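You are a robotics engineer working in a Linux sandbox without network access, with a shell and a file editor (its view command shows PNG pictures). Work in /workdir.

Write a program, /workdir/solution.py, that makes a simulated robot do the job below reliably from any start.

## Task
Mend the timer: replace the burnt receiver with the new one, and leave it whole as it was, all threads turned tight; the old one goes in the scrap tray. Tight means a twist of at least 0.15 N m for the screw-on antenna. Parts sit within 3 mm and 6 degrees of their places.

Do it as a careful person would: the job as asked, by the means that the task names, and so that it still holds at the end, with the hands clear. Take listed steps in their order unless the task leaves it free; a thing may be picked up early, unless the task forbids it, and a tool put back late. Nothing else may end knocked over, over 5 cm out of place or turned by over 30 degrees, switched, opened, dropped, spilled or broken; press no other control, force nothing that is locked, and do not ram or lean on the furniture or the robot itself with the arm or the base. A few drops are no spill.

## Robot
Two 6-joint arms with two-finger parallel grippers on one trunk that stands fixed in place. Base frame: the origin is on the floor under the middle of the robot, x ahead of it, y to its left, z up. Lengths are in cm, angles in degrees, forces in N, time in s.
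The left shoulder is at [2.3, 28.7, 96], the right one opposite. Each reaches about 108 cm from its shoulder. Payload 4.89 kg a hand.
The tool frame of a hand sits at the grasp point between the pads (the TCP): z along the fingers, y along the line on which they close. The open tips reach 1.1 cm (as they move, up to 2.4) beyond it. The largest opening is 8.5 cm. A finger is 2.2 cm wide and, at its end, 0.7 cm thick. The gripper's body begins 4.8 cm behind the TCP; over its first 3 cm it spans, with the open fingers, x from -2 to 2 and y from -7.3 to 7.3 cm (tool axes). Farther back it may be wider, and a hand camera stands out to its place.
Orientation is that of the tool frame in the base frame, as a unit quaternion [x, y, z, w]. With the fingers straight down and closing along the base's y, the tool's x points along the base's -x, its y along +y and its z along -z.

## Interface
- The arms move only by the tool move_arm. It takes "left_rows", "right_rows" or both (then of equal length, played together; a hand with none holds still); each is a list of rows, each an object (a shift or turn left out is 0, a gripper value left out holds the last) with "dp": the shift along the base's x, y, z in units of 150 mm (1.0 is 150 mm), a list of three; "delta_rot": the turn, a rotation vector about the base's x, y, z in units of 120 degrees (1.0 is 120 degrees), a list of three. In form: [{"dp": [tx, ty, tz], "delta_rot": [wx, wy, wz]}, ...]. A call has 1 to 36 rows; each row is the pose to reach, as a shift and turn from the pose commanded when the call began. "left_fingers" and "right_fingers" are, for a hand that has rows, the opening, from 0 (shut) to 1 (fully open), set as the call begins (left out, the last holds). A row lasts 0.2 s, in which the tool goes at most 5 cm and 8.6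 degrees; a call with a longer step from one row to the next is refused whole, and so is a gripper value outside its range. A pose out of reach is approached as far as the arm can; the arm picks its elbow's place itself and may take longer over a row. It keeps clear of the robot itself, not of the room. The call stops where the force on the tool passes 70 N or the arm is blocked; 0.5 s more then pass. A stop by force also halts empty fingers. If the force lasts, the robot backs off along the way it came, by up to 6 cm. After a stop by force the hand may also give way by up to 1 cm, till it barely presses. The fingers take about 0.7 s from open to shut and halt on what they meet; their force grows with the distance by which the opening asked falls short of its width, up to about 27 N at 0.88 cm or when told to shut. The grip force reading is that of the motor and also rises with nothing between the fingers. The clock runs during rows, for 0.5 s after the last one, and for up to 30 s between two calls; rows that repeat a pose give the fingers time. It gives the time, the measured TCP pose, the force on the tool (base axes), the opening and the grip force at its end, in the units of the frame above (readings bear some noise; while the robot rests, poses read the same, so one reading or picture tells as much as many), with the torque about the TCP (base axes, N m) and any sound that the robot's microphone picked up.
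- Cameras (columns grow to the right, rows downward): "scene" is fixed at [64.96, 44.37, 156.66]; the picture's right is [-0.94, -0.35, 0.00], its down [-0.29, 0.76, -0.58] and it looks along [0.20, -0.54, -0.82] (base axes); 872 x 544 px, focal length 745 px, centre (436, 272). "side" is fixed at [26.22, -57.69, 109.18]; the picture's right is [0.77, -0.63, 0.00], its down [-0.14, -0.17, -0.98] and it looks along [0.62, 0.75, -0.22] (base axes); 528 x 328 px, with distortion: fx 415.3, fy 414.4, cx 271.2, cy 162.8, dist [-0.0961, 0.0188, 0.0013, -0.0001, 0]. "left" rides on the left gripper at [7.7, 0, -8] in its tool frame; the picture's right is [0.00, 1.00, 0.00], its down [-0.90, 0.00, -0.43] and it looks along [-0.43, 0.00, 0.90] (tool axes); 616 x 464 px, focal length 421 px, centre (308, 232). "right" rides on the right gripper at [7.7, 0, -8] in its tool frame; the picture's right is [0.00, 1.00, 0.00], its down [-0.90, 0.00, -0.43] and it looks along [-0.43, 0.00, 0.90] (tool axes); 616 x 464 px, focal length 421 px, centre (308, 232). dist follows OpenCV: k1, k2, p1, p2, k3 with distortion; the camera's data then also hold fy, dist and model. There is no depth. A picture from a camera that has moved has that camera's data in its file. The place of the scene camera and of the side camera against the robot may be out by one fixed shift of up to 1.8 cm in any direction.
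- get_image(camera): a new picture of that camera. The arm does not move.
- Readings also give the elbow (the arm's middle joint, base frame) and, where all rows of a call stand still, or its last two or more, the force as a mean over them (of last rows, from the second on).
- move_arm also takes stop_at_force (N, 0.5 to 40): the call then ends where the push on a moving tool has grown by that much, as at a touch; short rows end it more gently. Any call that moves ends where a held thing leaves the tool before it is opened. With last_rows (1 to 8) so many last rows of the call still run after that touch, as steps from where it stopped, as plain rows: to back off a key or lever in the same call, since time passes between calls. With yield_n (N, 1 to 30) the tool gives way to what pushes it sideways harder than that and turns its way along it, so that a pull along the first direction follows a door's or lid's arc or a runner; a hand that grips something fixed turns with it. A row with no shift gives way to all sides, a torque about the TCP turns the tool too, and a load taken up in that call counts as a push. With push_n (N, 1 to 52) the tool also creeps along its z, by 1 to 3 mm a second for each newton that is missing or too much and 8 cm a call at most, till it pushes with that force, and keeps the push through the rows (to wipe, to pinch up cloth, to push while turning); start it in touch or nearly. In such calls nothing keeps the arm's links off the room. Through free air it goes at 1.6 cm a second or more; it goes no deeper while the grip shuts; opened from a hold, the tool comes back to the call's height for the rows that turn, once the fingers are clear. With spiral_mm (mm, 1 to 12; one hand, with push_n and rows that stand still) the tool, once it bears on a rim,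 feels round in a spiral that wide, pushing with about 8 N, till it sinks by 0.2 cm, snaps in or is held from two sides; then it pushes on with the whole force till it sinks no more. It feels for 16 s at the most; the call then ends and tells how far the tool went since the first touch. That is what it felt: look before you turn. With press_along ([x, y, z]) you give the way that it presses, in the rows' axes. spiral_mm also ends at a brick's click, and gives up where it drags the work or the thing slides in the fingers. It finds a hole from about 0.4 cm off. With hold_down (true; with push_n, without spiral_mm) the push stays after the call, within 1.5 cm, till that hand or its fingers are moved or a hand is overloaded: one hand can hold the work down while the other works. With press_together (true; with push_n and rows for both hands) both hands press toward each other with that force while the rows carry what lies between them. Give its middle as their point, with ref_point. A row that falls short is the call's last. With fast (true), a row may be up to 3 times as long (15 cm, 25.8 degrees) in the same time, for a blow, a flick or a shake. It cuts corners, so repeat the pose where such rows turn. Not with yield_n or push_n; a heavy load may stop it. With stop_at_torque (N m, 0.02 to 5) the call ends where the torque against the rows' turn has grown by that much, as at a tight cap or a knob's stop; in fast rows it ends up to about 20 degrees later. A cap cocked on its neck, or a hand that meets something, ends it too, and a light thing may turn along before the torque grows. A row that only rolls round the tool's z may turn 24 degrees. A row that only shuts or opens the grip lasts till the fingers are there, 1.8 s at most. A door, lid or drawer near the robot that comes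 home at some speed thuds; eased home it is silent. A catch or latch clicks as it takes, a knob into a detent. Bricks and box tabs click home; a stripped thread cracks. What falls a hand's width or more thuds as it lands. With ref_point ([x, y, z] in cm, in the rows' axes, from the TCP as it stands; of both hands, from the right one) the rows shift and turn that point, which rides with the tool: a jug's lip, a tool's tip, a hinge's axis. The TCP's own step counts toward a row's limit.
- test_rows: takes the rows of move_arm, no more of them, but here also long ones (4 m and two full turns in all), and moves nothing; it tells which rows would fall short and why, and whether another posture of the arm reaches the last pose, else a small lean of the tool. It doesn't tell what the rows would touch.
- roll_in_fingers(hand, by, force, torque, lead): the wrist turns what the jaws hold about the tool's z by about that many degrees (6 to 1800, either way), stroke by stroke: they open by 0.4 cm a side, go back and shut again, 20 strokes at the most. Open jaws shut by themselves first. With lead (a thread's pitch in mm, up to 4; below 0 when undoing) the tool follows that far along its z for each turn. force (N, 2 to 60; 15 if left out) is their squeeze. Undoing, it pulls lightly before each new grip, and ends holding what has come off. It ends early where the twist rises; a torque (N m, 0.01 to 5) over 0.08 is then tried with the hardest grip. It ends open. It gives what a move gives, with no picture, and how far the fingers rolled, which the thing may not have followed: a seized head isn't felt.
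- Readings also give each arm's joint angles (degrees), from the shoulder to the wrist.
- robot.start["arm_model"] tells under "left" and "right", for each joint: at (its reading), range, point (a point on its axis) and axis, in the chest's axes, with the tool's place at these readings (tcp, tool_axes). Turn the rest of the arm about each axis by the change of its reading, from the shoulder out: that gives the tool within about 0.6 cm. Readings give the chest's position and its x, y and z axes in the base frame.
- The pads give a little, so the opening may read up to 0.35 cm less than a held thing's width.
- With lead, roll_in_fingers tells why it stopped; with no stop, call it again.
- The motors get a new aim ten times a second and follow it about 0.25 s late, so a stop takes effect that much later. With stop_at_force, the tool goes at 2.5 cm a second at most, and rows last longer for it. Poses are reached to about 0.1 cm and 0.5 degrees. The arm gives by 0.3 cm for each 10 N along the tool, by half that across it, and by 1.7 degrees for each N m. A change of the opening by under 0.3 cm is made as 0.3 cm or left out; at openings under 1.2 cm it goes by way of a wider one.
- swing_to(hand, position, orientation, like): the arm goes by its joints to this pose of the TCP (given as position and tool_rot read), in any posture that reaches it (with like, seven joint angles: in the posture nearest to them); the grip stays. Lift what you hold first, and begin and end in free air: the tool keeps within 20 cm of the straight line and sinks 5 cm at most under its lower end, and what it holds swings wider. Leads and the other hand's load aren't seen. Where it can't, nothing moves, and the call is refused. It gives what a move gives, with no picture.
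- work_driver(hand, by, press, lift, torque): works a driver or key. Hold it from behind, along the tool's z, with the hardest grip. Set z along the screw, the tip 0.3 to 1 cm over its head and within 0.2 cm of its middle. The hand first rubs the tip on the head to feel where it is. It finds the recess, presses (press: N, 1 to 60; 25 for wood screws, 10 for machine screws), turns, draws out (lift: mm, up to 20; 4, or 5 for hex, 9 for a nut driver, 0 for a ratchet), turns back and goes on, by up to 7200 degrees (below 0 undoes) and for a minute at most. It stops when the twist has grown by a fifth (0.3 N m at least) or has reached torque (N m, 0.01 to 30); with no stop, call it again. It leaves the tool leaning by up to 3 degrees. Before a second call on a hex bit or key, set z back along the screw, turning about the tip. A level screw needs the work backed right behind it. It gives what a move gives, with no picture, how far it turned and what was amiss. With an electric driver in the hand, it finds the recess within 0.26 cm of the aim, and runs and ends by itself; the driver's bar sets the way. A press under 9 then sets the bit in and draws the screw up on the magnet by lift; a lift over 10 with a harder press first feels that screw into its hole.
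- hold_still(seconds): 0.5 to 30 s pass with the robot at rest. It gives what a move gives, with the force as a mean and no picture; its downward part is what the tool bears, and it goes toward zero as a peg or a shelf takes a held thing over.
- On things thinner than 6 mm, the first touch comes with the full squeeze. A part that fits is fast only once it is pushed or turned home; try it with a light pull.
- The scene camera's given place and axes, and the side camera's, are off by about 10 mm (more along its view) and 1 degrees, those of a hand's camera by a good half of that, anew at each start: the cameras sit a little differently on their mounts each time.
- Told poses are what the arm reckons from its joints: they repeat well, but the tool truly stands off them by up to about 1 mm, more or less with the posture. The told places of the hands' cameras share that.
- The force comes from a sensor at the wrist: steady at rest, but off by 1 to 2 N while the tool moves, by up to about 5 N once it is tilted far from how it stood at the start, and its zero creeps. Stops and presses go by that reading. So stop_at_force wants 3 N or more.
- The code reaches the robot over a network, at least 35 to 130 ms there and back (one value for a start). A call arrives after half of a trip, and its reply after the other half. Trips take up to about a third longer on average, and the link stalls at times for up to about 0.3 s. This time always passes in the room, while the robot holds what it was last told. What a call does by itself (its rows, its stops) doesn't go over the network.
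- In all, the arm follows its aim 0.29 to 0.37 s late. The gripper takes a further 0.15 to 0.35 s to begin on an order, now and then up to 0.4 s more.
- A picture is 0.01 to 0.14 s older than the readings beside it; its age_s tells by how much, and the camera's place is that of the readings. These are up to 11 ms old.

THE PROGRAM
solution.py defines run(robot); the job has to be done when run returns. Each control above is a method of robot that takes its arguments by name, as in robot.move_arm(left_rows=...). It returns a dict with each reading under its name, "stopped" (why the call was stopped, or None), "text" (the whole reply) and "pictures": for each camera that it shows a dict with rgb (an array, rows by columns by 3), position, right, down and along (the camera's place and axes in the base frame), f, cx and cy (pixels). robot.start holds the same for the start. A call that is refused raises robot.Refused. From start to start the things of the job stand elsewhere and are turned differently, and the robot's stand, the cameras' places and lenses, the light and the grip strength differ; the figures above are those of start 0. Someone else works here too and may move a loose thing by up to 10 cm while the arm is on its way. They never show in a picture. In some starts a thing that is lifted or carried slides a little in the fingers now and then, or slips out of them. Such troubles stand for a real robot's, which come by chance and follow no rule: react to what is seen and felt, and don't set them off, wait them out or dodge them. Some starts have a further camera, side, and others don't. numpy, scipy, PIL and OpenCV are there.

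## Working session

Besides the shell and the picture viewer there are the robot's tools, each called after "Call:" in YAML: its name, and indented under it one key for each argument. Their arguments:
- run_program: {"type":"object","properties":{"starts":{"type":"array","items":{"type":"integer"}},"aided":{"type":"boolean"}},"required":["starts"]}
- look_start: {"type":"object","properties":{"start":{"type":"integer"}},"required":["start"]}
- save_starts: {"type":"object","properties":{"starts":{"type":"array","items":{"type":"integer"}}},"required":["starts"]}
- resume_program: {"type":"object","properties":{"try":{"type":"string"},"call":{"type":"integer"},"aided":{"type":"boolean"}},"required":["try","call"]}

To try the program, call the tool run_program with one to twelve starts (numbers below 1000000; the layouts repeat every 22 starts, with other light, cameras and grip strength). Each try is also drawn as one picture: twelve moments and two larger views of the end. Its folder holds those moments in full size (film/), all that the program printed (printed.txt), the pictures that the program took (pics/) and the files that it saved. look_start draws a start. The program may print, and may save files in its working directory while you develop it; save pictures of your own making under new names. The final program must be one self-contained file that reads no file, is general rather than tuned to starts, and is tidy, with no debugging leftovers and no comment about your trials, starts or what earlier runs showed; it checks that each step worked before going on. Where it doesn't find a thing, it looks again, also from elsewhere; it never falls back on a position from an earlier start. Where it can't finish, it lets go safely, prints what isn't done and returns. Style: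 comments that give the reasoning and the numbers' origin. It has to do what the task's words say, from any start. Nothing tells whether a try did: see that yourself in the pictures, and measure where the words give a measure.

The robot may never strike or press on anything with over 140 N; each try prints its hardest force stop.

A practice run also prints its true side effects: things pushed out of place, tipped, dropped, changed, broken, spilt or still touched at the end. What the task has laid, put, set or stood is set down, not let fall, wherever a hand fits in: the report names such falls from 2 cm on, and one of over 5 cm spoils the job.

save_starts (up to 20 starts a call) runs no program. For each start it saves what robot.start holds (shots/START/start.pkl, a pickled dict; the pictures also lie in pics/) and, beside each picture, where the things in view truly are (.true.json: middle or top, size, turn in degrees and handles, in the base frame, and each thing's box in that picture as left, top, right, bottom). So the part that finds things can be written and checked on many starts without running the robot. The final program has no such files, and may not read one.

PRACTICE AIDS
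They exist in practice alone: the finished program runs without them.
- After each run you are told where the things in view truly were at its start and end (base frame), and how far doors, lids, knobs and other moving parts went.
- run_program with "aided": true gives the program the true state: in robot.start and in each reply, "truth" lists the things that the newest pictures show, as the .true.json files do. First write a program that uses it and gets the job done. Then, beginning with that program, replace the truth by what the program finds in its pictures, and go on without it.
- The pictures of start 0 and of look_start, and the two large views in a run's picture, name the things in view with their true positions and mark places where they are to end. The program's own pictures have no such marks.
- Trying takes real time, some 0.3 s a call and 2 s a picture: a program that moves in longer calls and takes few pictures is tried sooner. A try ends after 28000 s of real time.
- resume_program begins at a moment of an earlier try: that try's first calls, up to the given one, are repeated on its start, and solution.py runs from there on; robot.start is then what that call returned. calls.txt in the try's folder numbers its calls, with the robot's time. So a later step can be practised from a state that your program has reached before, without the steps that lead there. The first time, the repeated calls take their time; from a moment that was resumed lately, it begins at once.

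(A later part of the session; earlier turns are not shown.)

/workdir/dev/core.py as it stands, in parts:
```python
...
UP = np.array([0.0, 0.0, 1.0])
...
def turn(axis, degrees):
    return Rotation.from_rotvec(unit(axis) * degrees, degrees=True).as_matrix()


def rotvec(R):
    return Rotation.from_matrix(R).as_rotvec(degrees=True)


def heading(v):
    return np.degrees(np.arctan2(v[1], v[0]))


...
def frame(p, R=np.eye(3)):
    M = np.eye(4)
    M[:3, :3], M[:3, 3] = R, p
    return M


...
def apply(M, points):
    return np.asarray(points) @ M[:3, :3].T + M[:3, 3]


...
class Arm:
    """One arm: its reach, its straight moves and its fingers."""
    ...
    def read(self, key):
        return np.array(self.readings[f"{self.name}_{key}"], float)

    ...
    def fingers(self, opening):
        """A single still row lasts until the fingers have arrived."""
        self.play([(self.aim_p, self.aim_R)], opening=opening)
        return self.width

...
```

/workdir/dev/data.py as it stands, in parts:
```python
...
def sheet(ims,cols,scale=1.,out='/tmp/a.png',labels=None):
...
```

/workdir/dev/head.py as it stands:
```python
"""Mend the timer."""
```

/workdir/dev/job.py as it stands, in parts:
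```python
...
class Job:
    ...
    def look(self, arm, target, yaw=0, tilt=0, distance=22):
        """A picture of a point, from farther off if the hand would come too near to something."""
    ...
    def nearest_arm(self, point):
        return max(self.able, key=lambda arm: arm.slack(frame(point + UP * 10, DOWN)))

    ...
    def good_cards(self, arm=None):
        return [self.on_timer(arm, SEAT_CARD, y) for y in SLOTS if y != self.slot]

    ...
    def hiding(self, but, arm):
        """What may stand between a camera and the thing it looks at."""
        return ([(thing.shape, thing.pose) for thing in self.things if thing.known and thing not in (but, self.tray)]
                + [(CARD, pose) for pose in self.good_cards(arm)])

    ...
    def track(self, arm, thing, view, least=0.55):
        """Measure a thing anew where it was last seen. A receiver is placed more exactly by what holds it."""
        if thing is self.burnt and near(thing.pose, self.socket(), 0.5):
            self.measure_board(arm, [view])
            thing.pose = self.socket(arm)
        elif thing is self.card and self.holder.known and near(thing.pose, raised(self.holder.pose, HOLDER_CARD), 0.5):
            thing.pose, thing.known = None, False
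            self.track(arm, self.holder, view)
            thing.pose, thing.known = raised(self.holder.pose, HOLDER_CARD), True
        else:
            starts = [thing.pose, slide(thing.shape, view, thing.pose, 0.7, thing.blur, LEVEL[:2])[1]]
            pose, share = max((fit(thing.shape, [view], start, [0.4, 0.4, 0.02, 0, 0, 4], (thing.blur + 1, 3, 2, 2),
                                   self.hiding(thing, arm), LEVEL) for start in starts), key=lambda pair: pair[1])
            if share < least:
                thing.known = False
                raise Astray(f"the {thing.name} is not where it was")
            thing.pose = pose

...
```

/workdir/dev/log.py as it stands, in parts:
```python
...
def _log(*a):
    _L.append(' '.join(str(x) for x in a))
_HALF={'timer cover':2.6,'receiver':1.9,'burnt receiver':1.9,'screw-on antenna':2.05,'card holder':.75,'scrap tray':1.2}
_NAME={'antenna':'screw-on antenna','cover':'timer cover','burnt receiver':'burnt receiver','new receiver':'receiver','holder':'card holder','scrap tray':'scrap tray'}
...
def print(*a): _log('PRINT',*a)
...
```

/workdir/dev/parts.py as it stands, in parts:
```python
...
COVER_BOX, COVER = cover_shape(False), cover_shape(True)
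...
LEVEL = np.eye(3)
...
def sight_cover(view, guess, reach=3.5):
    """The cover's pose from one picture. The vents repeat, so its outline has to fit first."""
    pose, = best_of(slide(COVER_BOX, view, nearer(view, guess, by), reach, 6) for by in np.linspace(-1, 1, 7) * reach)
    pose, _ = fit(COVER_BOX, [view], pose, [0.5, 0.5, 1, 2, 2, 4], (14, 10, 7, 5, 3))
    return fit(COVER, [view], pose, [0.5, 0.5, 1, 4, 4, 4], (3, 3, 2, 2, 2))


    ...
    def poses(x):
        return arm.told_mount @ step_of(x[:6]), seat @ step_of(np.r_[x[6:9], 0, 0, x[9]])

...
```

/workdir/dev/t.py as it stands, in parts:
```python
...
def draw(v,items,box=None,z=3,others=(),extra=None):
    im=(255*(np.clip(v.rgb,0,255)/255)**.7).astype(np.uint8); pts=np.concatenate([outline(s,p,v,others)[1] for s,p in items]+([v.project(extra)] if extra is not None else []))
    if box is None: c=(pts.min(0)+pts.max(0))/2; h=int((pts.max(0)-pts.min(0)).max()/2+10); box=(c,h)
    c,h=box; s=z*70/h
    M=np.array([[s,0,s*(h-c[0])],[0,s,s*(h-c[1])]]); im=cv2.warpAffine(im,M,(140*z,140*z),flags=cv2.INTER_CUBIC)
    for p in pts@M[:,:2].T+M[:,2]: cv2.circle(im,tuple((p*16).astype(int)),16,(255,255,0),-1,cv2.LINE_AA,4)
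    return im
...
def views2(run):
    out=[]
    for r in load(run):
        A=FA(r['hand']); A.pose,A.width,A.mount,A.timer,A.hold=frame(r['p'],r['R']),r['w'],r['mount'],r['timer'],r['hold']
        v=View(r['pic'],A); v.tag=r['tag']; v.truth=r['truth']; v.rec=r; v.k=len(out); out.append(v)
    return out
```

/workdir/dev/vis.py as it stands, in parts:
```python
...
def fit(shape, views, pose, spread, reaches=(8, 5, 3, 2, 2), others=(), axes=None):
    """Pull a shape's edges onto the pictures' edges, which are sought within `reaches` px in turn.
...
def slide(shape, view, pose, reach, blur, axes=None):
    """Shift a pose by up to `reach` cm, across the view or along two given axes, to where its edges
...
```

```bash
cd /workdir; cat dev/log.py dev/resume.py dev/mkexp.py dev/off.py dev/t.py dev/build.sh dev/data.py
```

```text
# ---- dev only
import pickle as _pk, traceback as _tb, time as _tm, base64 as _b64, zlib as _zl
np.set_printoptions(precision=2, suppress=True, linewidth=200)
_L=[]; _REC=[]; _TR={'truth':[]}; _J={}; _TAG=['']; _N=[0]; _SNAP=[]
_RESUME=globals().get('_RESUME'); _HOOK=globals().get('_HOOK')
def _log(*a):
    _L.append(' '.join(str(x) for x in a))
_HALF={'timer cover':2.6,'receiver':1.9,'burnt receiver':1.9,'screw-on antenna':2.05,'card holder':.75,'scrap tray':1.2}
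_NAME={'antenna':'screw-on antenna','cover':'timer cover','burnt receiver':'burnt receiver','new receiver':'receiver','holder':'card holder','scrap tray':'scrap tray'}
def _err(thing):
    if thing is None or thing.pose is None: return ''
    n=_NAME[thing.name]; c=apply(thing.pose,UP*_HALF[n]); ts=[t for t in _TR['truth'] if t['name']==n and 'centre' in t]
    s=f"{thing.name} at {c} yaw {heading(thing.pose[:3,0]):.1f} tilt {np.degrees(np.arccos(np.clip(thing.pose[2,2],-1,1))):.1f}"
    if not ts: return s
    t=min(ts,key=lambda t:np.linalg.norm(c-t['centre']))
    return s+f" ERR {c-t['centre']} dyaw {wrap(heading(thing.pose[:3,0])-t['yaw']-90,90):.1f} truetilt {t['tilt']}"
_oc=Arm._call
def _call(A,rows,end,**o):
    try: return _oc(A,rows,end,**o)
    finally:
        _N[0]+=1; r=A.readings; oo={k[-12:]:(round(v,2) if not isinstance(v,list) else '') for k,v in o.items()}
        _log(f"    {A.name[0]} #{_N[0]} t{r['time']} n{len(rows)} {oo or ''} p{A.p} e{A.p-end[0]} F{A.force.round(1)} Mz{A.read('moment')[2]} w{A.width}",(r['stopped'] or '')[:110],r.get('heard','') or '')
Arm._call=_call
def _picture(A):
    r=A.robot.get_image(camera=A.name); v=View(r['pictures'][A.name],A); _TR['truth']=r.get('truth',[]); _N[0]+=1
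    p=dict(r['pictures'][A.name]); p['rgb']=cv2.imencode('.png',p['rgb'])[1]; J=_J['job']
    _REC.append(dict(tag=_TAG[0],hand=A.name,cam=A.name,pic=p,p=A.p,R=A.R,w=A.width,truth=_TR['truth'],time=A.readings['time'],mount=A.mount,timer=A.timer,
        held=A.held and A.held.name,hold=A.hold,poses={t.name:(t.pose,t.known) for t in J.things},slot=J.slot))
    _log(f"   pic {len(_REC)-1}"); return v
Arm.picture=_picture
_SH=[]
_of=fit
def fit(*a,**k):
    r=_of(*a,**k); _SH.append(r[1]); return r
def _state(J):
    return dict(timer=J.timer,slot=J.slot,map=J.map and {k:(v.astype(np.float16) if k=='clear' else v) for k,v in J.map.__dict__.items()},able=[a.name for a in J.able],things={t.name:(t.pose,t.known) for t in J.things},
        arms={a.name:dict(mount=a.mount,timer=a.timer,held=a.held and a.held.name,hold=a.hold,grip=a.grip and tuple(a.grip),held_width=a.held_width,aim_p=a.aim_p,aim_R=a.aim_R) for a in J.arms})
def _restore(J,S):
    J.timer,J.slot=S['timer'],S['slot']; J.map=TableMap.__new__(TableMap); J.map.__dict__.update(S['map']); J.map.clear=J.map.clear.astype(float); J.able=[a for a in J.arms if a.name in S['able']]
    for t in J.things: t.pose,t.known=S['things'][t.name]
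    for a in J.arms:
        a.__dict__.update(S['arms'][a.name]); a.held=next((t for t in J.things if t.name==a.held),None); a.grip=a.grip and Grip(*a.grip)
_STEPS='find_timer antenna_off cover_off spot_burnt burnt_out new_in cover_on antenna_on'.split()
def _wrap(name,after=None,top=False):
    f=getattr(Job,name,None)
    if f is None: return
    def g(J,*a,**k):
        _J['job']=J; n=len(_SH); t0=_tm.process_time()
        if name in _STEPS:
            if _RESUME and _STEPS.index(name)<_STEPS.index(_RESUME['step']): return
            _SNAP.append(dict(step=name,call=_N[0],state=_state(J),start=_J['start']))
        if top: _TAG[0]=name; _log('STEP',name,[x.name for x in a if hasattr(x,'name')],f'snap {len(_SNAP)-1} call {_N[0]}')
        try: r=f(J,*a,**k)
        except (Astray,Failed) as e:
            if not hasattr(e,'told'): e.told=1; _log('  !!',name,type(e).__name__,e,'share %.2f'%max(_SH[n:],default=0))
            raise
        if after and (x:=after(J,r,*a)) is not None: _log('  ',name,x,'share %.2f'%max(_SH[n:],default=0),'%.1fs'%(_tm.process_time()-t0))
        return r
    setattr(Job,name,g)
def _timer(T): return f"{T[:3,3]} {heading(T[:3,0]):.2f}" if T is not None else None
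_DONE={'new_in':'card','cover_on':'cover','antenna_on':'antenna'}
for _n in _STEPS+['find','leave']: _wrap(_n,(lambda J,r,*a:_err(a[0])) if _n=='find' else (lambda J,r,*a,_n=_n:'RESULT '+_err(getattr(J,_DONE[_n]))) if _n in _DONE else None,top=True)
_wrap('survey',lambda J,r,A,*a:f"{A.name} {len(r)} timer {_timer(A.timer)} mount {(np.linalg.inv(A.told_mount)@A.mount)[:3,3]}")
_wrap('track',lambda J,r,A,t,*a:_err(t))
_wrap('measure_hold',lambda J,r,A,*a:f"hold {apply(A.hold,A.held.shape.middle)} "+_err(A.held))
_wrap('measure_board',lambda J,r,A,*a:_timer(A.timer))
_wrap('take',lambda J,r,A,t,g:f"{A.name} hold {apply(A.hold,A.held.shape.middle)} grip {rotvec(g.pose[:3,:3]@DOWN).round(0)} {g.opening}")
_wrap('rests',lambda J,r,*a:f"{sum(np.isfinite(c) for c,_ in r)} of {len(r)}")
_init=Job.__init__
def _jinit(J,robot):
    class F: start=_RESUME['start'] if _RESUME else robot.start
    _J['start']={k:({n:{**p,'rgb':None} for n,p in v.items()} if k=='pictures' else v) for k,v in F.start.items() if k!='truth'}
    _init(J,F); J.robot=robot
    for a in J.arms: a.robot=robot
    if _RESUME: _restore(J,_RESUME['state']); J.arms[0].readings.update(robot.hold_still(seconds=.5)); _N[0]=_RESUME['call']+1
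Job.__init__=_jinit
_run=run
_print=print
def print(*a): _log('PRINT',*a)
def run(robot):
    if _HOOK: _HOOK()
    try: _run(robot)
    except SystemExit: pass
    except Exception as e:
        _log(_tb.format_exc()); _print('EXC',repr(e)[:200])
    finally:
        open('log.txt','w').write('\n'.join(_L)); _pk.dump(_REC,open('rec.pkl','wb')); _pk.dump(_SNAP,open('snap.pkl','wb'))
        _print([l.strip()[3:80] for l in _L if '!!' in l][:8],[l[6:60] for l in _L if l.startswith('PRINT')][-1:])
# usage: resume.py RUN SNAP [extra files] -> dev solution.py that goes on from that snapshot; prints the call number
import sys,pickle,base64,zlib,subprocess
S=pickle.load(open(f'/workdir/runs/{sys.argv[1]}/snap.pkl','rb'))[int(sys.argv[2])]
open('/tmp/_res.py','w').write(f"\nimport pickle,base64,zlib\n_RESUME=pickle.loads(zlib.decompress(base64.b64decode({base64.b64encode(zlib.compress(pickle.dumps(S)))!r})))\n")
subprocess.run(['/workdir/dev/build.sh','/tmp/_res.py']+sys.argv[3:]); print(S['step'],'call',S['call'])
# usage: mkexp.py START expfile  -> solution.py with core+vis+parts and the original start's data embedded
import sys,pickle,base64,zlib
s=pickle.load(open(f'/workdir/shots/{sys.argv[1]}/start.pkl','rb'))
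for p in s['pictures'].values(): p['rgb']=None
src=''.join(open('/workdir/dev/'+f).read() for f in('core.py','vis.py','parts.py'))
src+=f'''
import pickle,base64
np.set_printoptions(precision=2,suppress=True)
S0=pickle.loads(base64.b64decode({base64.b64encode(pickle.dumps(s))!r}))
class _F: start=S0
def mkarm(robot,name):
    A=Arm(_F,name,dict(S0)); A.robot=robot; A.readings.update(robot.hold_still(seconds=.5)); A.aim_p,A.aim_R=A.p,A.R; return A
_LG=[]
def log(*a):
    _LG.append(' '.join(map(str,a))); open('log.txt','w').write('\\n'.join(_LG))
def st(A,tag=''):
    r=A.readings; log(tag,'t',r['time'],A.p,'F',A.force.round(1),'M',A.read('moment'),'w',A.width,(r['stopped'] or '')[20:150],r.get('heard',''))
def truth(A,name):
    return [(t['centre'],t['yaw'],t['tilt']) for t in A.robot.get_image(camera=A.name)['truth'] if t['name']==name and 'centre' in t]
'''+open(sys.argv[2]).read()
open('/workdir/solution.py','w').write(src)
import pickle,sys,time
exec(open('/workdir/solution.py').read())
def job(run,k):
    S=pickle.load(open(f'/workdir/runs/{run}/snap.pkl','rb'))[k]
    class F: start=S['start']
    J=Job(F); _restore(J,S['state']); _J['job']=J; return J
def gs(g): return g and (rotvec(g.pose[:3,:3]@DOWN).round(0).tolist(),g.opening)
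print=_print
import sys; sys.path.insert(0,'/workdir/dev')
from data import *
np.set_printoptions(precision=3,suppress=True,linewidth=160)
import os,time
def srcs(*n):
    for f in n: exec(open('/workdir/dev/'+f).read(),globals())
srcs('core.py','vis.py','parts.py')
RUNS=['010_start3','010_start2','010_start7','010_start14','010_start15','010_start1','009_start8','009_start1']
HALF={'timer cover':2.6,'receiver':1.9,'burnt receiver':1.9,'screw-on antenna':2.05,'card holder':.75,'scrap tray':1.2}
class FA:
    def __init__(s,n): s.name=n; s.mount=None; s.timer=None
def tposes(v,name):
    return [frame(t['centre'],turn(UP,t['yaw']+90))@frame(-UP*HALF[name]) for t in v.truth if t['name']==name and 'centre' in t]
def tpose(v,name,k=0): return tposes(v,name)[k]
def views(run,cal=True,log=False):
    arms={n:FA(n) for n in('left','right')}; out=[]
    for r in load(run):
        A=arms[r['hand']]; A.pose,A.width=frame(r['p'],r['R']),r['w']
        v=View(r['pic'],A if r['cam']!='scene' else None); v.tag=r['tag']; v.truth=r['truth']; v.rec=r; out.append(v)
        if A.mount is None and v.arm: A.mount=A.told_mount=np.linalg.inv(v.hand)@v.told
    if cal:
        for A in arms.values():
            S=[]
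            for v in out:
                if v.arm is A and v.tag in('calib','cov_above','ant_above'):
                    P0=tpose(v,'timer cover'); P,sh=sight_cover(v,P0)
                    if sh>.7: S.append((v.hand,np.linalg.inv(v.camera)@P))
                    elif log: print('bad',v.tag,sh)
            if len(S)<2: continue
            seat,mis=calibrate(A,S,P0); A.timer=seat@frame(-UP*1.4); A.err=np.linalg.inv(P0)@seat
            if log: print(run,A.name,len(S),A.err[:3,3],rotvec(A.err[:3,:3])[2].round(2),round(mis,3))
    return out
def draw(v,items,box=None,z=3,others=(),extra=None):
    im=(255*(np.clip(v.rgb,0,255)/255)**.7).astype(np.uint8); pts=np.concatenate([outline(s,p,v,others)[1] for s,p in items]+([v.project(extra)] if extra is not None else []))
    if box is None: c=(pts.min(0)+pts.max(0))/2; h=int((pts.max(0)-pts.min(0)).max()/2+10); box=(c,h)
    c,h=box; s=z*70/h
    M=np.array([[s,0,s*(h-c[0])],[0,s,s*(h-c[1])]]); im=cv2.warpAffine(im,M,(140*z,140*z),flags=cv2.INTER_CUBIC)
    for p in pts@M[:,:2].T+M[:,2]: cv2.circle(im,tuple((p*16).astype(int)),16,(255,255,0),-1,cv2.LINE_AA,4)
    return im
def rect(v,P,ax,lo,hi,res=.01):
    "rectified picture of a plane: P frame, ax two axis vectors, ranges; with a 1 cm tick grid"
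    a=np.arange(lo[0],hi[0],res); b=np.arange(hi[1],lo[1],-res); g=np.stack(np.meshgrid(a,b),-1)
    im=sample(v.rgb,v.project(apply(P,g@np.array(ax,float)))); im=(255*(np.clip(im,0,255)/255)**.7).astype(np.uint8)
    for x in np.arange(np.ceil(lo[0]*2),hi[0]*2)/2:
        for y in np.arange(np.ceil(lo[1]*2),hi[1]*2)/2: cv2.circle(im,(int(round((x-lo[0])/res)),int(round((hi[1]-y)/res))),2 if x%1==0 and y%1==0 else 1,(255,0,0) if x==0 or y==0 else (255,255,0),-1)
    return im
def views2(run):
    out=[]
    for r in load(run):
        A=FA(r['hand']); A.pose,A.width,A.mount,A.timer,A.hold=frame(r['p'],r['R']),r['w'],r['mount'],r['timer'],r['hold']
        v=View(r['pic'],A); v.tag=r['tag']; v.truth=r['truth']; v.rec=r; v.k=len(out); out.append(v)
    return out
#!/bin/bash
cd /workdir/dev
if [ "$1" = final ]; then cat head.py core.py vis.py parts.py job.py > ../solution.py; else cat head.py core.py vis.py parts.py job.py $@ log.py > ../solution.py; fi
python3 -c "import ast;ast.parse(open('/workdir/solution.py').read())" && wc -l ../solution.py
import pickle, cv2, numpy as np
def load(run):
    R=pickle.load(open(f'/workdir/runs/{run}/rec.pkl','rb'))
    for r in R: r['pic']['rgb']=cv2.imdecode(r['pic']['rgb'],1)
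    return R
def sheet(ims,cols,scale=1.,out='/tmp/a.png',labels=None):
    ims=[cv2.resize(np.ascontiguousarray(i),None,fx=scale,fy=scale,interpolation=cv2.INTER_CUBIC if scale>1 else cv2.INTER_AREA) for i in ims]
    ims=[np.dstack([i]*3) if i.ndim==2 else i for i in ims]
    h=max(i.shape[0] for i in ims); w=max(i.shape[1] for i in ims)
    W=np.zeros((h*((len(ims)+cols-1)//cols),w*cols,3),np.uint8)
    for k,i in enumerate(ims):
        i=i.copy()
        if labels: cv2.putText(i,str(labels[k]),(3,14),0,.5,(255,255,0),1)
        W[(k//cols)*h:(k//cols)*h+i.shape[0],(k%cols)*w:(k%cols)*w+i.shape[1]]=i
    cv2.imwrite(out,W[...,::-1])
if __name__=='__main__':
    import sys
    R=load(sys.argv[1]); ks=[int(k) for k in sys.argv[4:]]
    sheet([R[k]['pic']['rgb'] for k in ks],int(sys.argv[2]),float(sys.argv[3]),labels=[f"{k} {R[k]['tag']}" for k in ks])
```

```bash
cd /workdir/runs; for s in 0 7; do echo == $s; grep -v 'pic ' 016_start$s/log.txt | awk '/STEP cover_off/{f=1} f' | head -40 | cut -c1-230; done; ls 016_start0 016_start0/film
```

```text
== 0
STEP cover_off [] snap 2 call 80
    l #81 t154.6 n2  p[84.38 17.02 85.13] e[-0.04 -0.   -0.01] F[ 0.5 -0.2  0. ] Mz0.0 w4.59  
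    l #82 t157.7 n12 {'left_fingers': 0.94} p[82.52 -0.05 86.19] e[ 0.03 -0.05 -0.04] F[-0.4  0.4  0. ] Mz0.01 w7.99  
   track cover at [82.51 -0.04 78.03] yaw 0.0 tilt 0.0 ERR [ 0.01 -0.04  0.03] dyaw 0.0 truetilt 0 share 0.99 0.0s
    l #84 t161.4 n10 {'top_at_force': 5} p[82.48 -0.02 79.55] e[ 0.   -0.02 -0.02] F[0.6 0.1 1.1] Mz0.02 w7.99  
   track cover at [82.51 -0.02 78.03] yaw -0.1 tilt 0.0 ERR [ 0.01 -0.02  0.03] dyaw -0.1 truetilt 0 share 0.83 0.0s
    l #86 t163.7 n1 {'left_fingers': 0.0} p[82.49 -0.02 79.57] e[ 0.01 -0.02 -0.  ] F[0.5 0.2 0.9] Mz0.0 w5.61  
   take left hold [ 0.   -0.    1.54] grip [  0.   0. -90.] 8.0 share 0.00 0.0s
    l #87 t167.2 n14 {'top_at_force': 15} p[82.48 -0.07 86.31] e[ 0.   -0.07 -0.06] F[ 0.2  0.4 -0.8] Mz0.01 w5.61  
    l #88 t169.0 n9  p[74.25 -0.07 86.88] e[ 2.76 -0.04  3.22] F[0.  0.6 0.7] Mz0.03 w0.0 stopped in row 5 (left hand): the held thing left the tool; the commanded pose is now the measured one 
  !! cover_off Astray the cover slipped out share 0.99
PRINT Again, since the cover slipped out.
STEP cover_off [] snap 3 call 88
STEP find ['cover'] snap 3 call 88
    l #89 t172.6 n14  p[ 52.04  33.62 106.05] e[ 0.03  0.02 -0.03] F[-0.1  0.3  0.2] Mz0.02 w0.0  
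    r #90 t175.7 n12 {'ight_fingers': 1.0} p[74.21 -0.88 90.31] e[-0.07 -0.03 -0.01] F[-0.4 -0.6  0.8] Mz0.02 w8.53  
    r #92 t177.7 n6 {'ight_fingers': 1.0} p[71.98 -0.84 96.2 ] e[ 0.01 -0.01  0.04] F[-0.5 -0.1  0.4] Mz0.01 w8.53  
    r #94 t180.5 n10  p[ 51.95 -33.64 107.38] e[-0.04 -0.04 -0.02] F[-0.3 -0.4  0.3] Mz-0.01 w8.53  
    l #95 t183.4 n11 {'left_fingers': 1.0} p[70.32 -0.36 96.3 ] e[-0.04 -0.01 -0.06] F[0.4 0.2 0. ] Mz0.01 w8.53  
    l #97 t185.1 n4 {'left_fingers': 1.0} p[81.69  0.04 96.29] e[ 0.02 -0.   -0.02] F[ 0.4 -0.1  0.3] Mz0.04 w8.53  
    l #99 t188.3 n12  p[ 51.99  33.58 106.09] e[-0.02 -0.02  0.01] F[ 0.  -0.3  0.1] Mz0.01 w8.53  
    r #100 t190.6 n8 {'ight_fingers': 1.0} p[ 69.21 -20.75  96.15] e[-0.02  0.03 -0.01] F[-0.7 -0.4  0.4] Mz0.01 w8.53  
    r #102 t192.8 n7  p[ 51.91 -33.63 107.39] e[-0.08 -0.03 -0.01] F[-0.1 -0.4  0.1] Mz-0.02 w8.53  
    l #103 t195.1 n8 {'left_fingers': 1.0} p[70.34 19.59 96.32] e[ 0.02 -0.06 -0.04] F[ 0.2  0.4 -0.2] Mz0.01 w8.53  
    l #105 t197.4 n7  p[ 52.02  33.63 106.08] e[0.01 0.03 0.  ] F[0.1 0.1 0.3] Mz0.02 w8.53  
    r #106 t200.1 n10 {'ight_fingers': 1.0} p[ 81.22 -20.81  96.11] e[-0.01 -0.05 -0.05] F[-0.1 -0.6  0.6] Mz0.0 w8.53  
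    r #108 t202.7 n9  p[ 51.96 -33.61 107.38] e[-0.03 -0.01 -0.02] F[-0.1 -0.2  0.5] Mz-0.01 w8.53  
    l #109 t205.4 n10 {'left_fingers': 1.0} p[82.34 19.66 96.33] e[ 0.02 -0.01 -0.03] F[ 0.3  0.1 -0.2] Mz0.0 w8.53  
  !! find Failed the cover was not found share 0.00
PRINT Stopped, since the cover was not found. Not done: lifting off the cover, telling which receiver is burnt, scrapping the burnt receiver, plugging in the new receiver, putting the cover back, screwing the antenna tight.
STEP leave [] snap 3 call 110
    l #111 t208.0 n9  p[ 52.03  33.61 106.07] e[ 0.02  0.01 -0.01] F[0.6 0.5 0.3] Mz0.02 w8.53  
== 7
STEP cover_off [] snap 2 call 80
    l #81 t154.5 n2  p[78.5  24.13 85.03] e[-0.03  0.03 -0.02] F[-0.1 -0.2 -0.1] Mz-0.01 w4.58  
    l #82 t158.0 n14 {'left_fingers': 0.94} p[82.47  5.09 86.13] e[-0.04 -0.03 -0.02] F[-0.4 -0.1 -0.2] Mz0.0 w8.01  
  !! track Astray the cover is not where it was share 0.55
PRINT Again, since the cover is not where it was.
STEP cover_off [] snap 3 call 83
STEP find ['cover'] snap 3 call 83
    l #84 t162.4 n18 {'left_fingers': 1.0} p[82.88  5.23 90.31] e[0.02 0.05 0.02] F[-0.2 -0.3  0. ] Mz-0.02 w8.47  
    l #86 t164.4 n5 {'left_fingers': 1.0} p[80.89  4.96 96.07] e[-0.04 -0.02 -0.05] F[-0.3  0.4  0. ] Mz-0.01 w8.47  
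    l #88 t165.6 n2 {'left_fingers': 1.0} p[81.88  5.04 96.1 ] e[-0.05  0.06 -0.02] F[-0.1 -0.2  0.4] Mz0.0 w8.47  
    l #90 t167.2 n4 {'left_fingers': 1.0} p[69.88  5.06 96.14] e[-0.05  0.09  0.02] F[0.3 0.3 0.4] Mz0.0 w8.47  
    l #92 t169.8 n9  p[51.95 33.6  97.57] e[-0.07  0.01 -0.04] F[-0.5 -0.2  0.1] Mz-0.01 w8.47  
    r #93 t172.5 n10 {'ight_fingers': 1.0} p[ 82.01 -14.23  95.98] e[-0.07  0.08 -0.08] F[-0.2 -0.3  0.2] Mz-0.01 w8.5  
    r #95 t175.2 n9  p[ 51.91 -33.56  99.6 ] e[-0.09  0.05 -0.04] F[-0.1  0.1  0.4] Mz0.0 w8.5  
    l #96 t177.7 n9 {'left_fingers': 1.0} p[81.82 24.95 96.1 ] e[-0.09 -0.03 -0.02] F[0.  0.1 0.3] Mz-0.01 w8.47  
    l #98 t180.1 n8  p[51.98 33.63 97.58] e[-0.04  0.04 -0.03] F[-0.1 -0.3  0.4] Mz0.0 w8.47  
    r #99 t182.4 n8 {'ight_fingers': 1.0} p[ 70.01 -14.23  96.01] e[-0.07  0.1  -0.05] F[-0.8 -0.4  0. ] Mz-0.02 w8.5  
    r #101 t184.6 n7  p[ 51.95 -33.52  99.55] e[-0.05  0.09 -0.09] F[0.2 0.3 0.3] Mz0.0 w8.5  
    l #102 t186.5 n6 {'left_fingers': 1.0} p[69.92 25.   96.1 ] e[ 0.01  0.03 -0.02] F[-0.3  0.2  0.6] Mz-0.01 w8.47  
  !! find Failed the cover was not found share 0.54
PRINT Stopped, since the cover was not found. Not done: lifting off the cover, telling which receiver is burnt, scrapping the burnt receiver, plugging in the new receiver, putting the cover back, screwing the antenna tight.
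STEP leave [] snap 3 call 103
    l #104 t188.3 n5  p[51.95 33.65 97.57] e[-0.07  0.06 -0.04] F[ 0.6  0.2 -0.4] Mz0.01 w8.47  
016_start0:
calls.txt
film
film.png
log.txt
pics
printed.txt
rec.pkl
snap.pkl
solution.py

016_start0/film:
00_0s.png
01_17s.png
02_30s.png
03_50s.png
04_68s.png
05_86s.png
06_98s.png
07_116s.png
08_139s.png
09_164s.png
10_183s.png
11_208s.png
```

```bash
cd /workdir/dev; grep 'pic \|STEP' ../runs/016_start0/log.txt | tr '\n' ' ' | cut -c1-900; echo;  grep 'pic \|STEP' ../runs/016_start7/log.txt | tr '\n' ' '| cut -c1-900; cat > /tmp/v.py <<'E'
exec(open('/workdir/dev/t.py').read())
A=views2('016_start0'); B=views2('016_start7')
a=[v for v in A if v.tag=='find']; b=[v for v in B if v.tag in('cover_off','find')]
sheet([v.rgb.astype(np.uint8) for v in a[:3]+b[:3]],3,1.0)
E
python3 /tmp/v.py
```

```text
STEP find_timer [] snap 0 call 0    pic 0    pic 1    pic 2    pic 3    pic 4    pic 5    pic 6    pic 7    pic 8    pic 9 STEP antenna_off [] snap 1 call 22    pic 10    pic 11    pic 12 STEP cover_off [] snap 2 call 80    pic 13    pic 14 STEP cover_off [] snap 3 call 88 STEP find ['cover'] snap 3 call 88    pic 15    pic 16    pic 17    pic 18    pic 19    pic 20    pic 21    pic 22 STEP leave [] snap 3 call 110 

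STEP find_timer [] snap 0 call 0    pic 0    pic 1    pic 2    pic 3    pic 4    pic 5    pic 6    pic 7    pic 8    pic 9 STEP antenna_off [] snap 1 call 22    pic 10    pic 11    pic 12 STEP cover_off [] snap 2 call 80    pic 13 STEP cover_off [] snap 3 call 83 STEP find ['cover'] snap 3 call 83    pic 14    pic 15    pic 16    pic 17    pic 18    pic 19    pic 20    pic 21 STEP leave [] snap 3 call 103 
```

View /tmp/a.png

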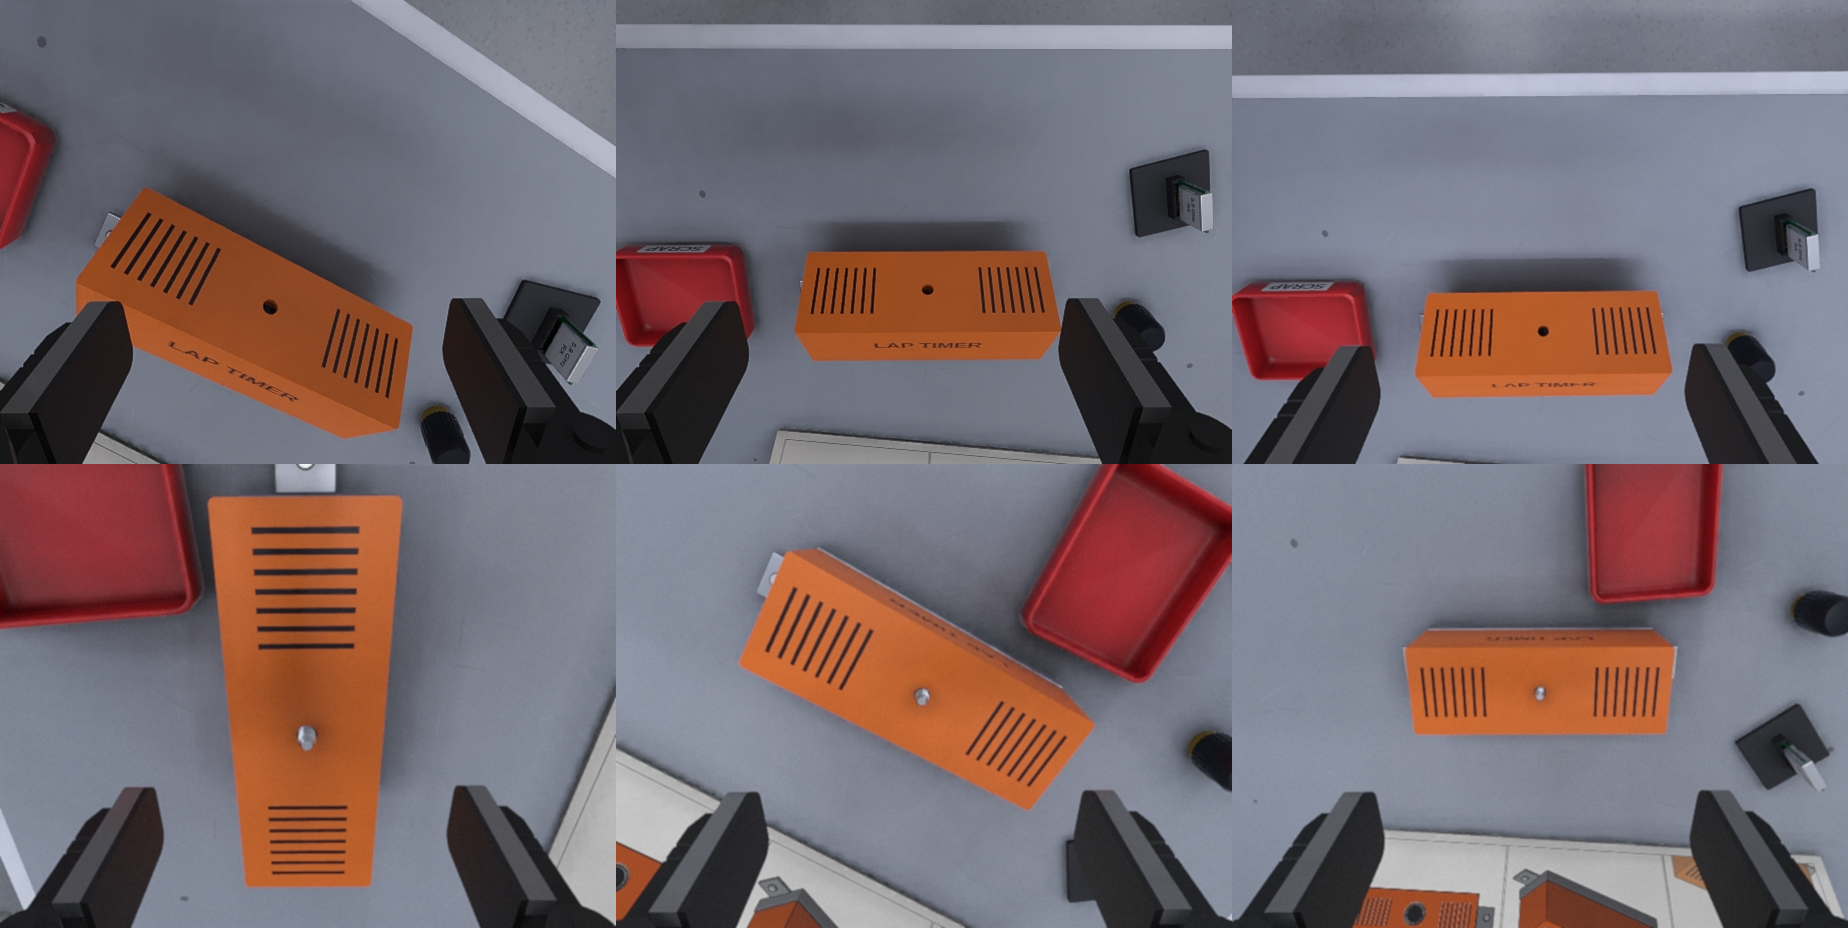

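```bash
cd /workdir/dev; head -30 ../runs/016_start7/log.txt | grep -v '^    [lr] \|pic '; grep survey ../runs/016_start7/log.txt; cat > /tmp/v.py <<'E'
exec(open('/workdir/dev/t.py').read())
A=views2('016_start0'); B=views2('016_start7')
v=B[13]; P=v.rec['poses']['cover'][0]; print(P[:3,3],heading(P[:3,0])); print([t for t in v.truth if t['name']=='timer cover'])
ims=[draw(v,[(COVER_BOX,P)],z=5)]
P2,sh=fit(COVER_BOX,[v],P,[.4,.4,.02,0,0,4],(7,3,2,2),(),LEVEL); print(P2[:3,3],sh); ims.append(draw(v,[(COVER_BOX,P2)],z=5))
P2,sh=sight_cover(v,P); print(P2[:3,3],sh,rotvec(P2[:3,:3])); ims.append(draw(v,[(COVER,P2)],z=5))
print([t for t in A[16].truth if t['name']=='timer cover'])
sheet(ims,3,.85)
E
python3 /tmp/v.py
```

```text
STEP find_timer [] snap 0 call 0
   survey left 5 timer [82.52  5.03 74.08] 0.05 mount [ 0.12 -0.15 -0.02] share 0.99 0.9s
   survey right 5 timer [82.51  5.12 73.95] 0.06 mount [-0.43 -0.37 -0.11] share 1.00 1.0s
STEP antenna_off [] snap 1 call 22
   track antenna at [82.65  5.04 82.6 ] yaw 0.1 tilt 0.0 ERR [0.15 0.04 0.  ] dyaw 0.1 truetilt 0 share 0.98 0.0s
   survey left 5 timer [82.52  5.03 74.08] 0.05 mount [ 0.12 -0.15 -0.02] share 0.99 0.9s
   survey right 5 timer [82.51  5.12 73.95] 0.06 mount [-0.43 -0.37 -0.11] share 1.00 1.0s
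[82.509  5.115 75.352] 0.05660778565168639
[{'name': 'timer cover', 'centre': [82.5, 5.0, 78.0], 'size': [15.8, 5.6, 5.2], 'yaw': -90.0, 'tilt': 0, 'foot_top_z': [75.4, 80.6]}]
[82.529  5.008 75.353] 0.5454545454545454
[82.487  5.028 75.534] 1.0 [0.309 0.066 0.107]
[{'name': 'timer cover', 'centre': [80.3, 0.0, 79.8], 'size': [15.8, 5.6, 5.2], 'yaw': -90.0, 'tilt': 55, 'foot_top_z': [76.0, 83.7]}]
```

View /tmp/a.png

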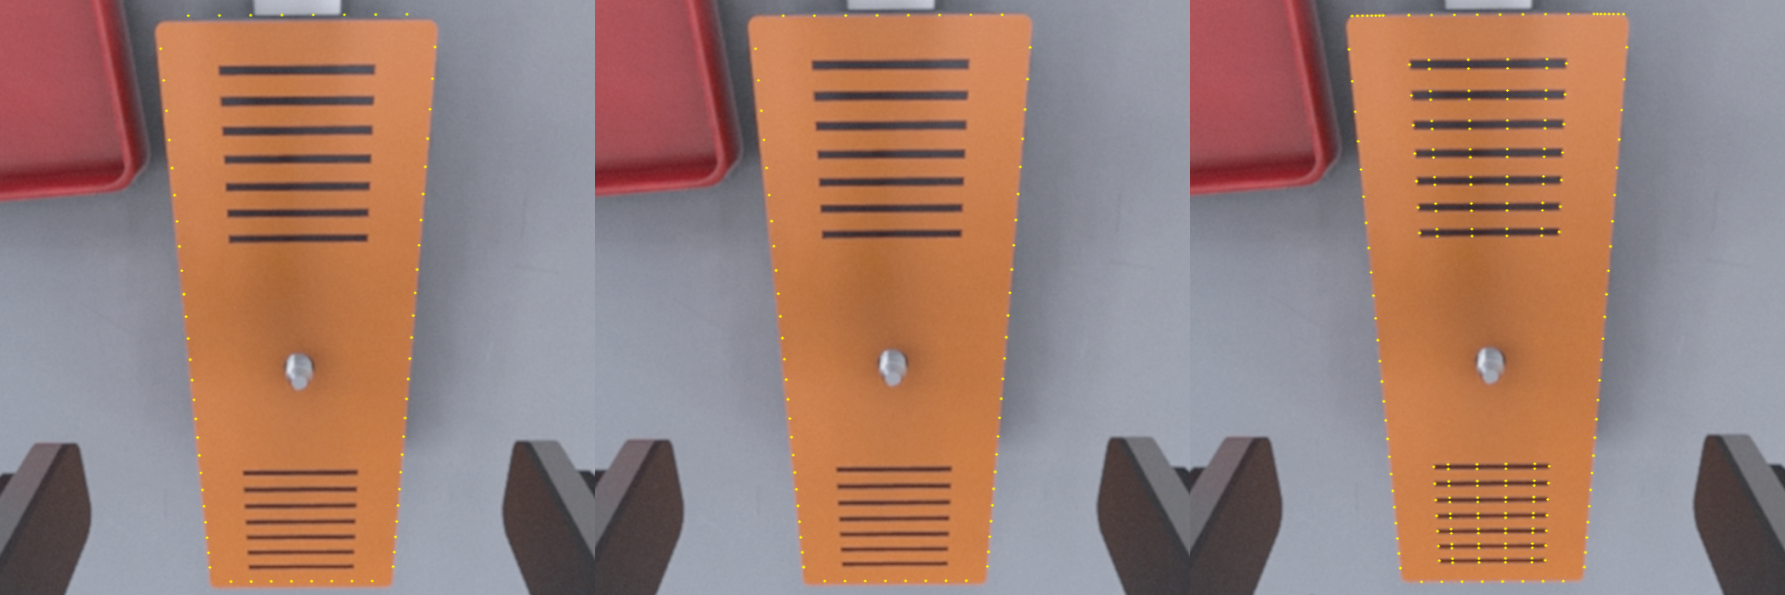

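```bash
cd /workdir/dev
cat > /tmp/v.py <<'E'
exec(open('/workdir/dev/t.py').read())
ims=[];L=[]
for run in ('016_start1','016_start9'):
    A=views2(run)
    a=[v for v in A if v.tag=='spot_burnt'][:1]+[v for v in A if v.tag=='new_in'][:1]
    b=[v for v in A if v.tag in('find','burnt_out')]
    a+=b[-1:]
    ims+=[v.rgb.astype(np.uint8) for v in a]; L+=[f"{run} {v.k}" for v in a]
sheet(ims,3,1.0,labels=L)
E
python3 /tmp/v.py
```

```text
(no output)
```

View /tmp/a.png

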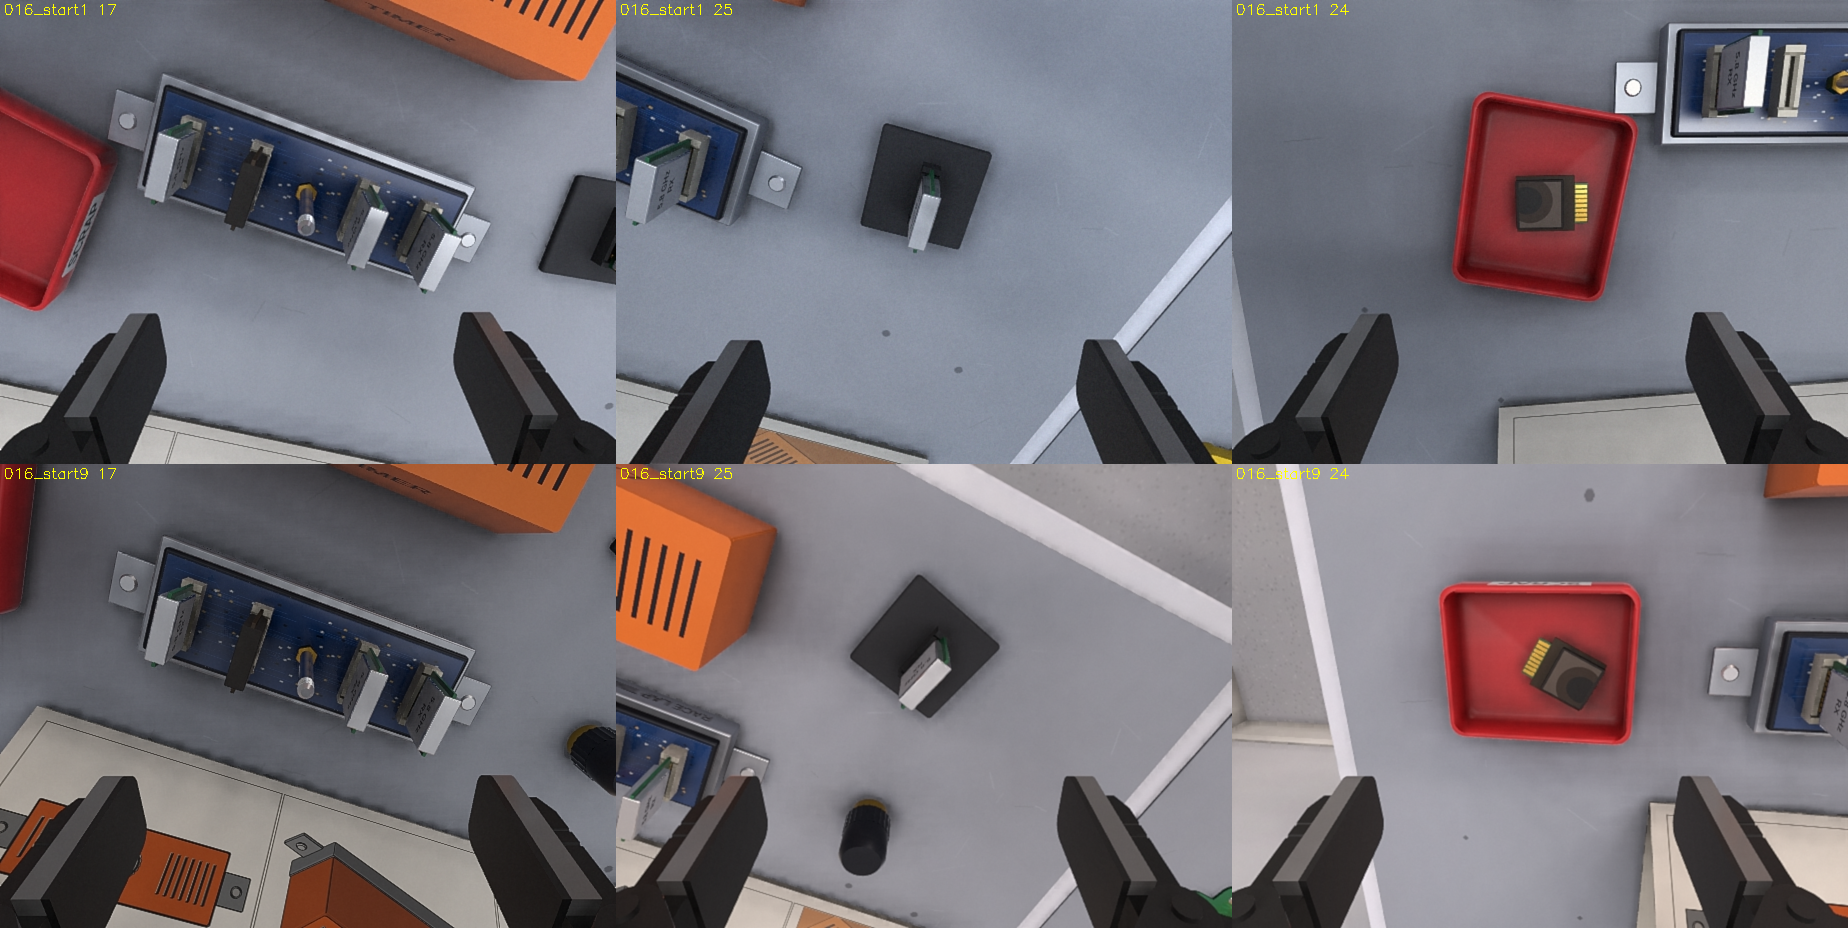

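```bash
cd /workdir/dev; python3 - <<'E'
s=open('job.py').read()
old=s[s.index("            starts = [thing.pose, slide("):s.index("            if share < least:")]
new='''            starts = [thing.pose, slide(thing.shape, view, thing.pose, 0.7, thing.blur, LEVEL[:2])[1]]
            # The two arms' heights differ by up to 0.2 cm.
            pose, share = max((fit(thing.shape, [view], start, [0.4, 0.4, 0.08, 0, 0, 4], (thing.blur + 1, 3, 2, 2),
                                   self.hiding(thing, arm), LEVEL) for start in starts), key=lambda pair: pair[1])
'''
open('job.py','w').write(s.replace(old,new))
E
cat > h_data.py <<'E'

def _HOOK():
    rng=np.random.default_rng(int(abs(_tm.time()*1000))%100000)
    S=dict(n=None,done=set(),early=rng.random()<.4)
    ROWS={'antenna':(2,10),'cover':(12,22),'burnt receiver':(3,13),'new receiver':(4,17)}
    class Dropped(Exception): pass
    op=Arm.play
    def play(A,poses,opening=None,**o):
        t=A.held
        if t and t.name not in S['done'] and not (t.name=='cover' and _TAG[0]=='cover_off' and not S['early']):
            if S['n'] is None: S['n']=int(rng.integers(*ROWS[t.name])); _log('PLANDROP',t.name,S['n'])
            if S['n']<len(poses):
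                k=S['n']; S['n']=None; S['done'].add(t.name)
                if k: op(A,poses[:k],**o)
                A.held=None; t.pose=A.pose@A.hold; t.known=False
                op(A,(poses[k:k+4]+poses[-1:]*2)[:4],opening=A.width+.7); A.fingers(0)
                raise Dropped(t)
            S['n']-=len(poses)
        return op(A,poses,opening,**o)
    Arm.play=play
    def persist(J,step):
        try: step()
        except Dropped as d:
            t=d.args[0]; was=t.middle; _TAG[0]='drop '+t.name
            arm=J.nearest_arm(was); J.look(arm,np.r_[was[:2],J.table+2],0,-15,32)
            tr=J.robot.get_image(camera='scene')['truth']+_TR['truth']
            c=[x for x in tr if x['name']==_NAME[t.name] and 'centre' in x and not any(np.linalg.norm(apply(p,UP*1.9)-x['centre'])<.4 for p in (J.good_cards() if 'receiver' in t.name else []))
               and not (t is J.burnt and 0)]
            if not c: _log('  !! lost',t.name); return
            c=c[0]; p=np.array(c['centre']); loc=lambda q:apply(np.linalg.inv(J.timer),q).round(1)
            _log('DROP',t.name,'from',loc(was),'to',loc(p),'tilt',c['tilt'],'yaw',c['yaw'],'z',c.get('foot_top_z'),'pic',len(_REC))
            if p[2]<70: return
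            t.pose=frame(p-UP*_HALF[_NAME[t.name]]); t.known=True
            q=p+np.r_[rng.normal(0,.7,2),0]; arm=J.nearest_arm(q)
            for yaw,tilt in ((0,-20),(50,10),(-50,10)): J.look(arm,q,yaw,tilt,18+t.shape.high[1])
            x,y,z=loc(p)
            if t in (J.antenna,J.cover) and abs(x)<5.5 and abs(y)<9+6*(t is J.cover) and step.__name__!='g_': 
                if t is J.cover or z>3: raise SystemExit
            if t is J.cover and (c['tilt']>5 or not S['early']): raise SystemExit
            if t is J.cover: t.pose=frame(t.pose[:3,3],turn(UP,c['yaw']+90))
        if _TAG[0]=='cover_on': raise SystemExit
    Job.persist=persist
E
./build.sh h_data.py; cat > /tmp/v.py <<'E'
exec(open('/workdir/dev/t.py').read())
import glob
for run in ['016_start%d'%k for k in (1,2,4,5,6,7,8,9)]:
  for v in views2(run):
    if v.tag=='cover_off':
        P=v.rec['poses']['cover'][0]
        print(run,v.k,[round(fit(COVER_BOX,[v],P,[.4,.4,z,0,0,4],(7,3,2,2),(),LEVEL)[1],2) for z in (.02,.08,.15)],end='; ')
  print()
E
python3 /tmp/v.py
```

```text
1584 ../solution.py
016_start1 13 [np.float64(1.0), np.float64(1.0), np.float64(1.0)]; 016_start1 14 [np.float64(0.92), np.float64(1.0), np.float64(1.0)]; 016_start1 15 [np.float64(0.67), np.float64(0.67), np.float64(1.0)]; 016_start1 16 [np.float64(1.0), np.float64(1.0), np.float64(1.0)]; 
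016_start2 13 [np.float64(1.0), np.float64(1.0), np.float64(1.0)]; 016_start2 14 [np.float64(1.0), np.float64(1.0), np.float64(1.0)]; 016_start2 15 [np.float64(1.0), np.float64(1.0), np.float64(1.0)]; 016_start2 16 [np.float64(1.0), np.float64(1.0), np.float64(1.0)]; 
016_start4 13 [np.float64(1.0), np.float64(1.0), np.float64(1.0)]; 016_start4 14 [np.float64(0.82), np.float64(1.0), np.float64(1.0)]; 016_start4 15 [np.float64(0.93), np.float64(1.0), np.float64(1.0)]; 016_start4 16 [np.float64(0.94), np.float64(1.0), np.float64(1.0)]; 
016_start5 13 [np.float64(0.92), np.float64(1.0), np.float64(1.0)]; 016_start5 14 [np.float64(0.59), np.float64(0.98), np.float64(1.0)]; 016_start5 15 [np.float64(0.65), np.float64(0.74), np.float64(1.0)]; 016_start5 16 [np.float64(0.86), np.float64(1.0), np.float64(1.0)]; 
016_start6 13 [np.float64(0.61), np.float64(0.97), np.float64(1.0)]; 016_start6 14 [np.float64(0.6), np.float64(0.74), np.float64(1.0)]; 016_start6 15 [np.float64(0.61), np.float64(0.86), np.float64(1.0)]; 016_start6 16 [np.float64(0.64), np.float64(0.97), np.float64(1.0)]; 
016_start7 13 [np.float64(0.55), np.float64(0.71), np.float64(0.94)]; 
016_start8 13 [np.float64(1.0), np.float64(1.0), np.float64(1.0)]; 016_start8 14 [np.float64(0.52), np.float64(1.0), np.float64(1.0)]; 016_start8 15 [np.float64(0.5), np.float64(1.0), np.float64(1.0)]; 016_start8 16 [np.float64(1.0), np.float64(1.0), np.float64(1.0)]; 
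016_start9 13 [np.float64(1.0), np.float64(1.0), np.float64(1.0)]; 016_start9 14 [np.float64(1.0), np.float64(1.0), np.float64(1.0)]; 016_start9 15 [np.float64(0.76), np.float64(1.0), np.float64(1.0)]; 016_start9 16 [np.float64(1.0), np.float64(1.0), np.float64(1.0)]; 
```

```bash
cd /workdir/dev; sed -i 's/\[0.4, 0.4, 0.08, 0, 0, 4\]/[0.4, 0.4, 0.15, 0, 0, 4]/' job.py; ./build.sh h_data.py
```

```text
1584 ../solution.py
```

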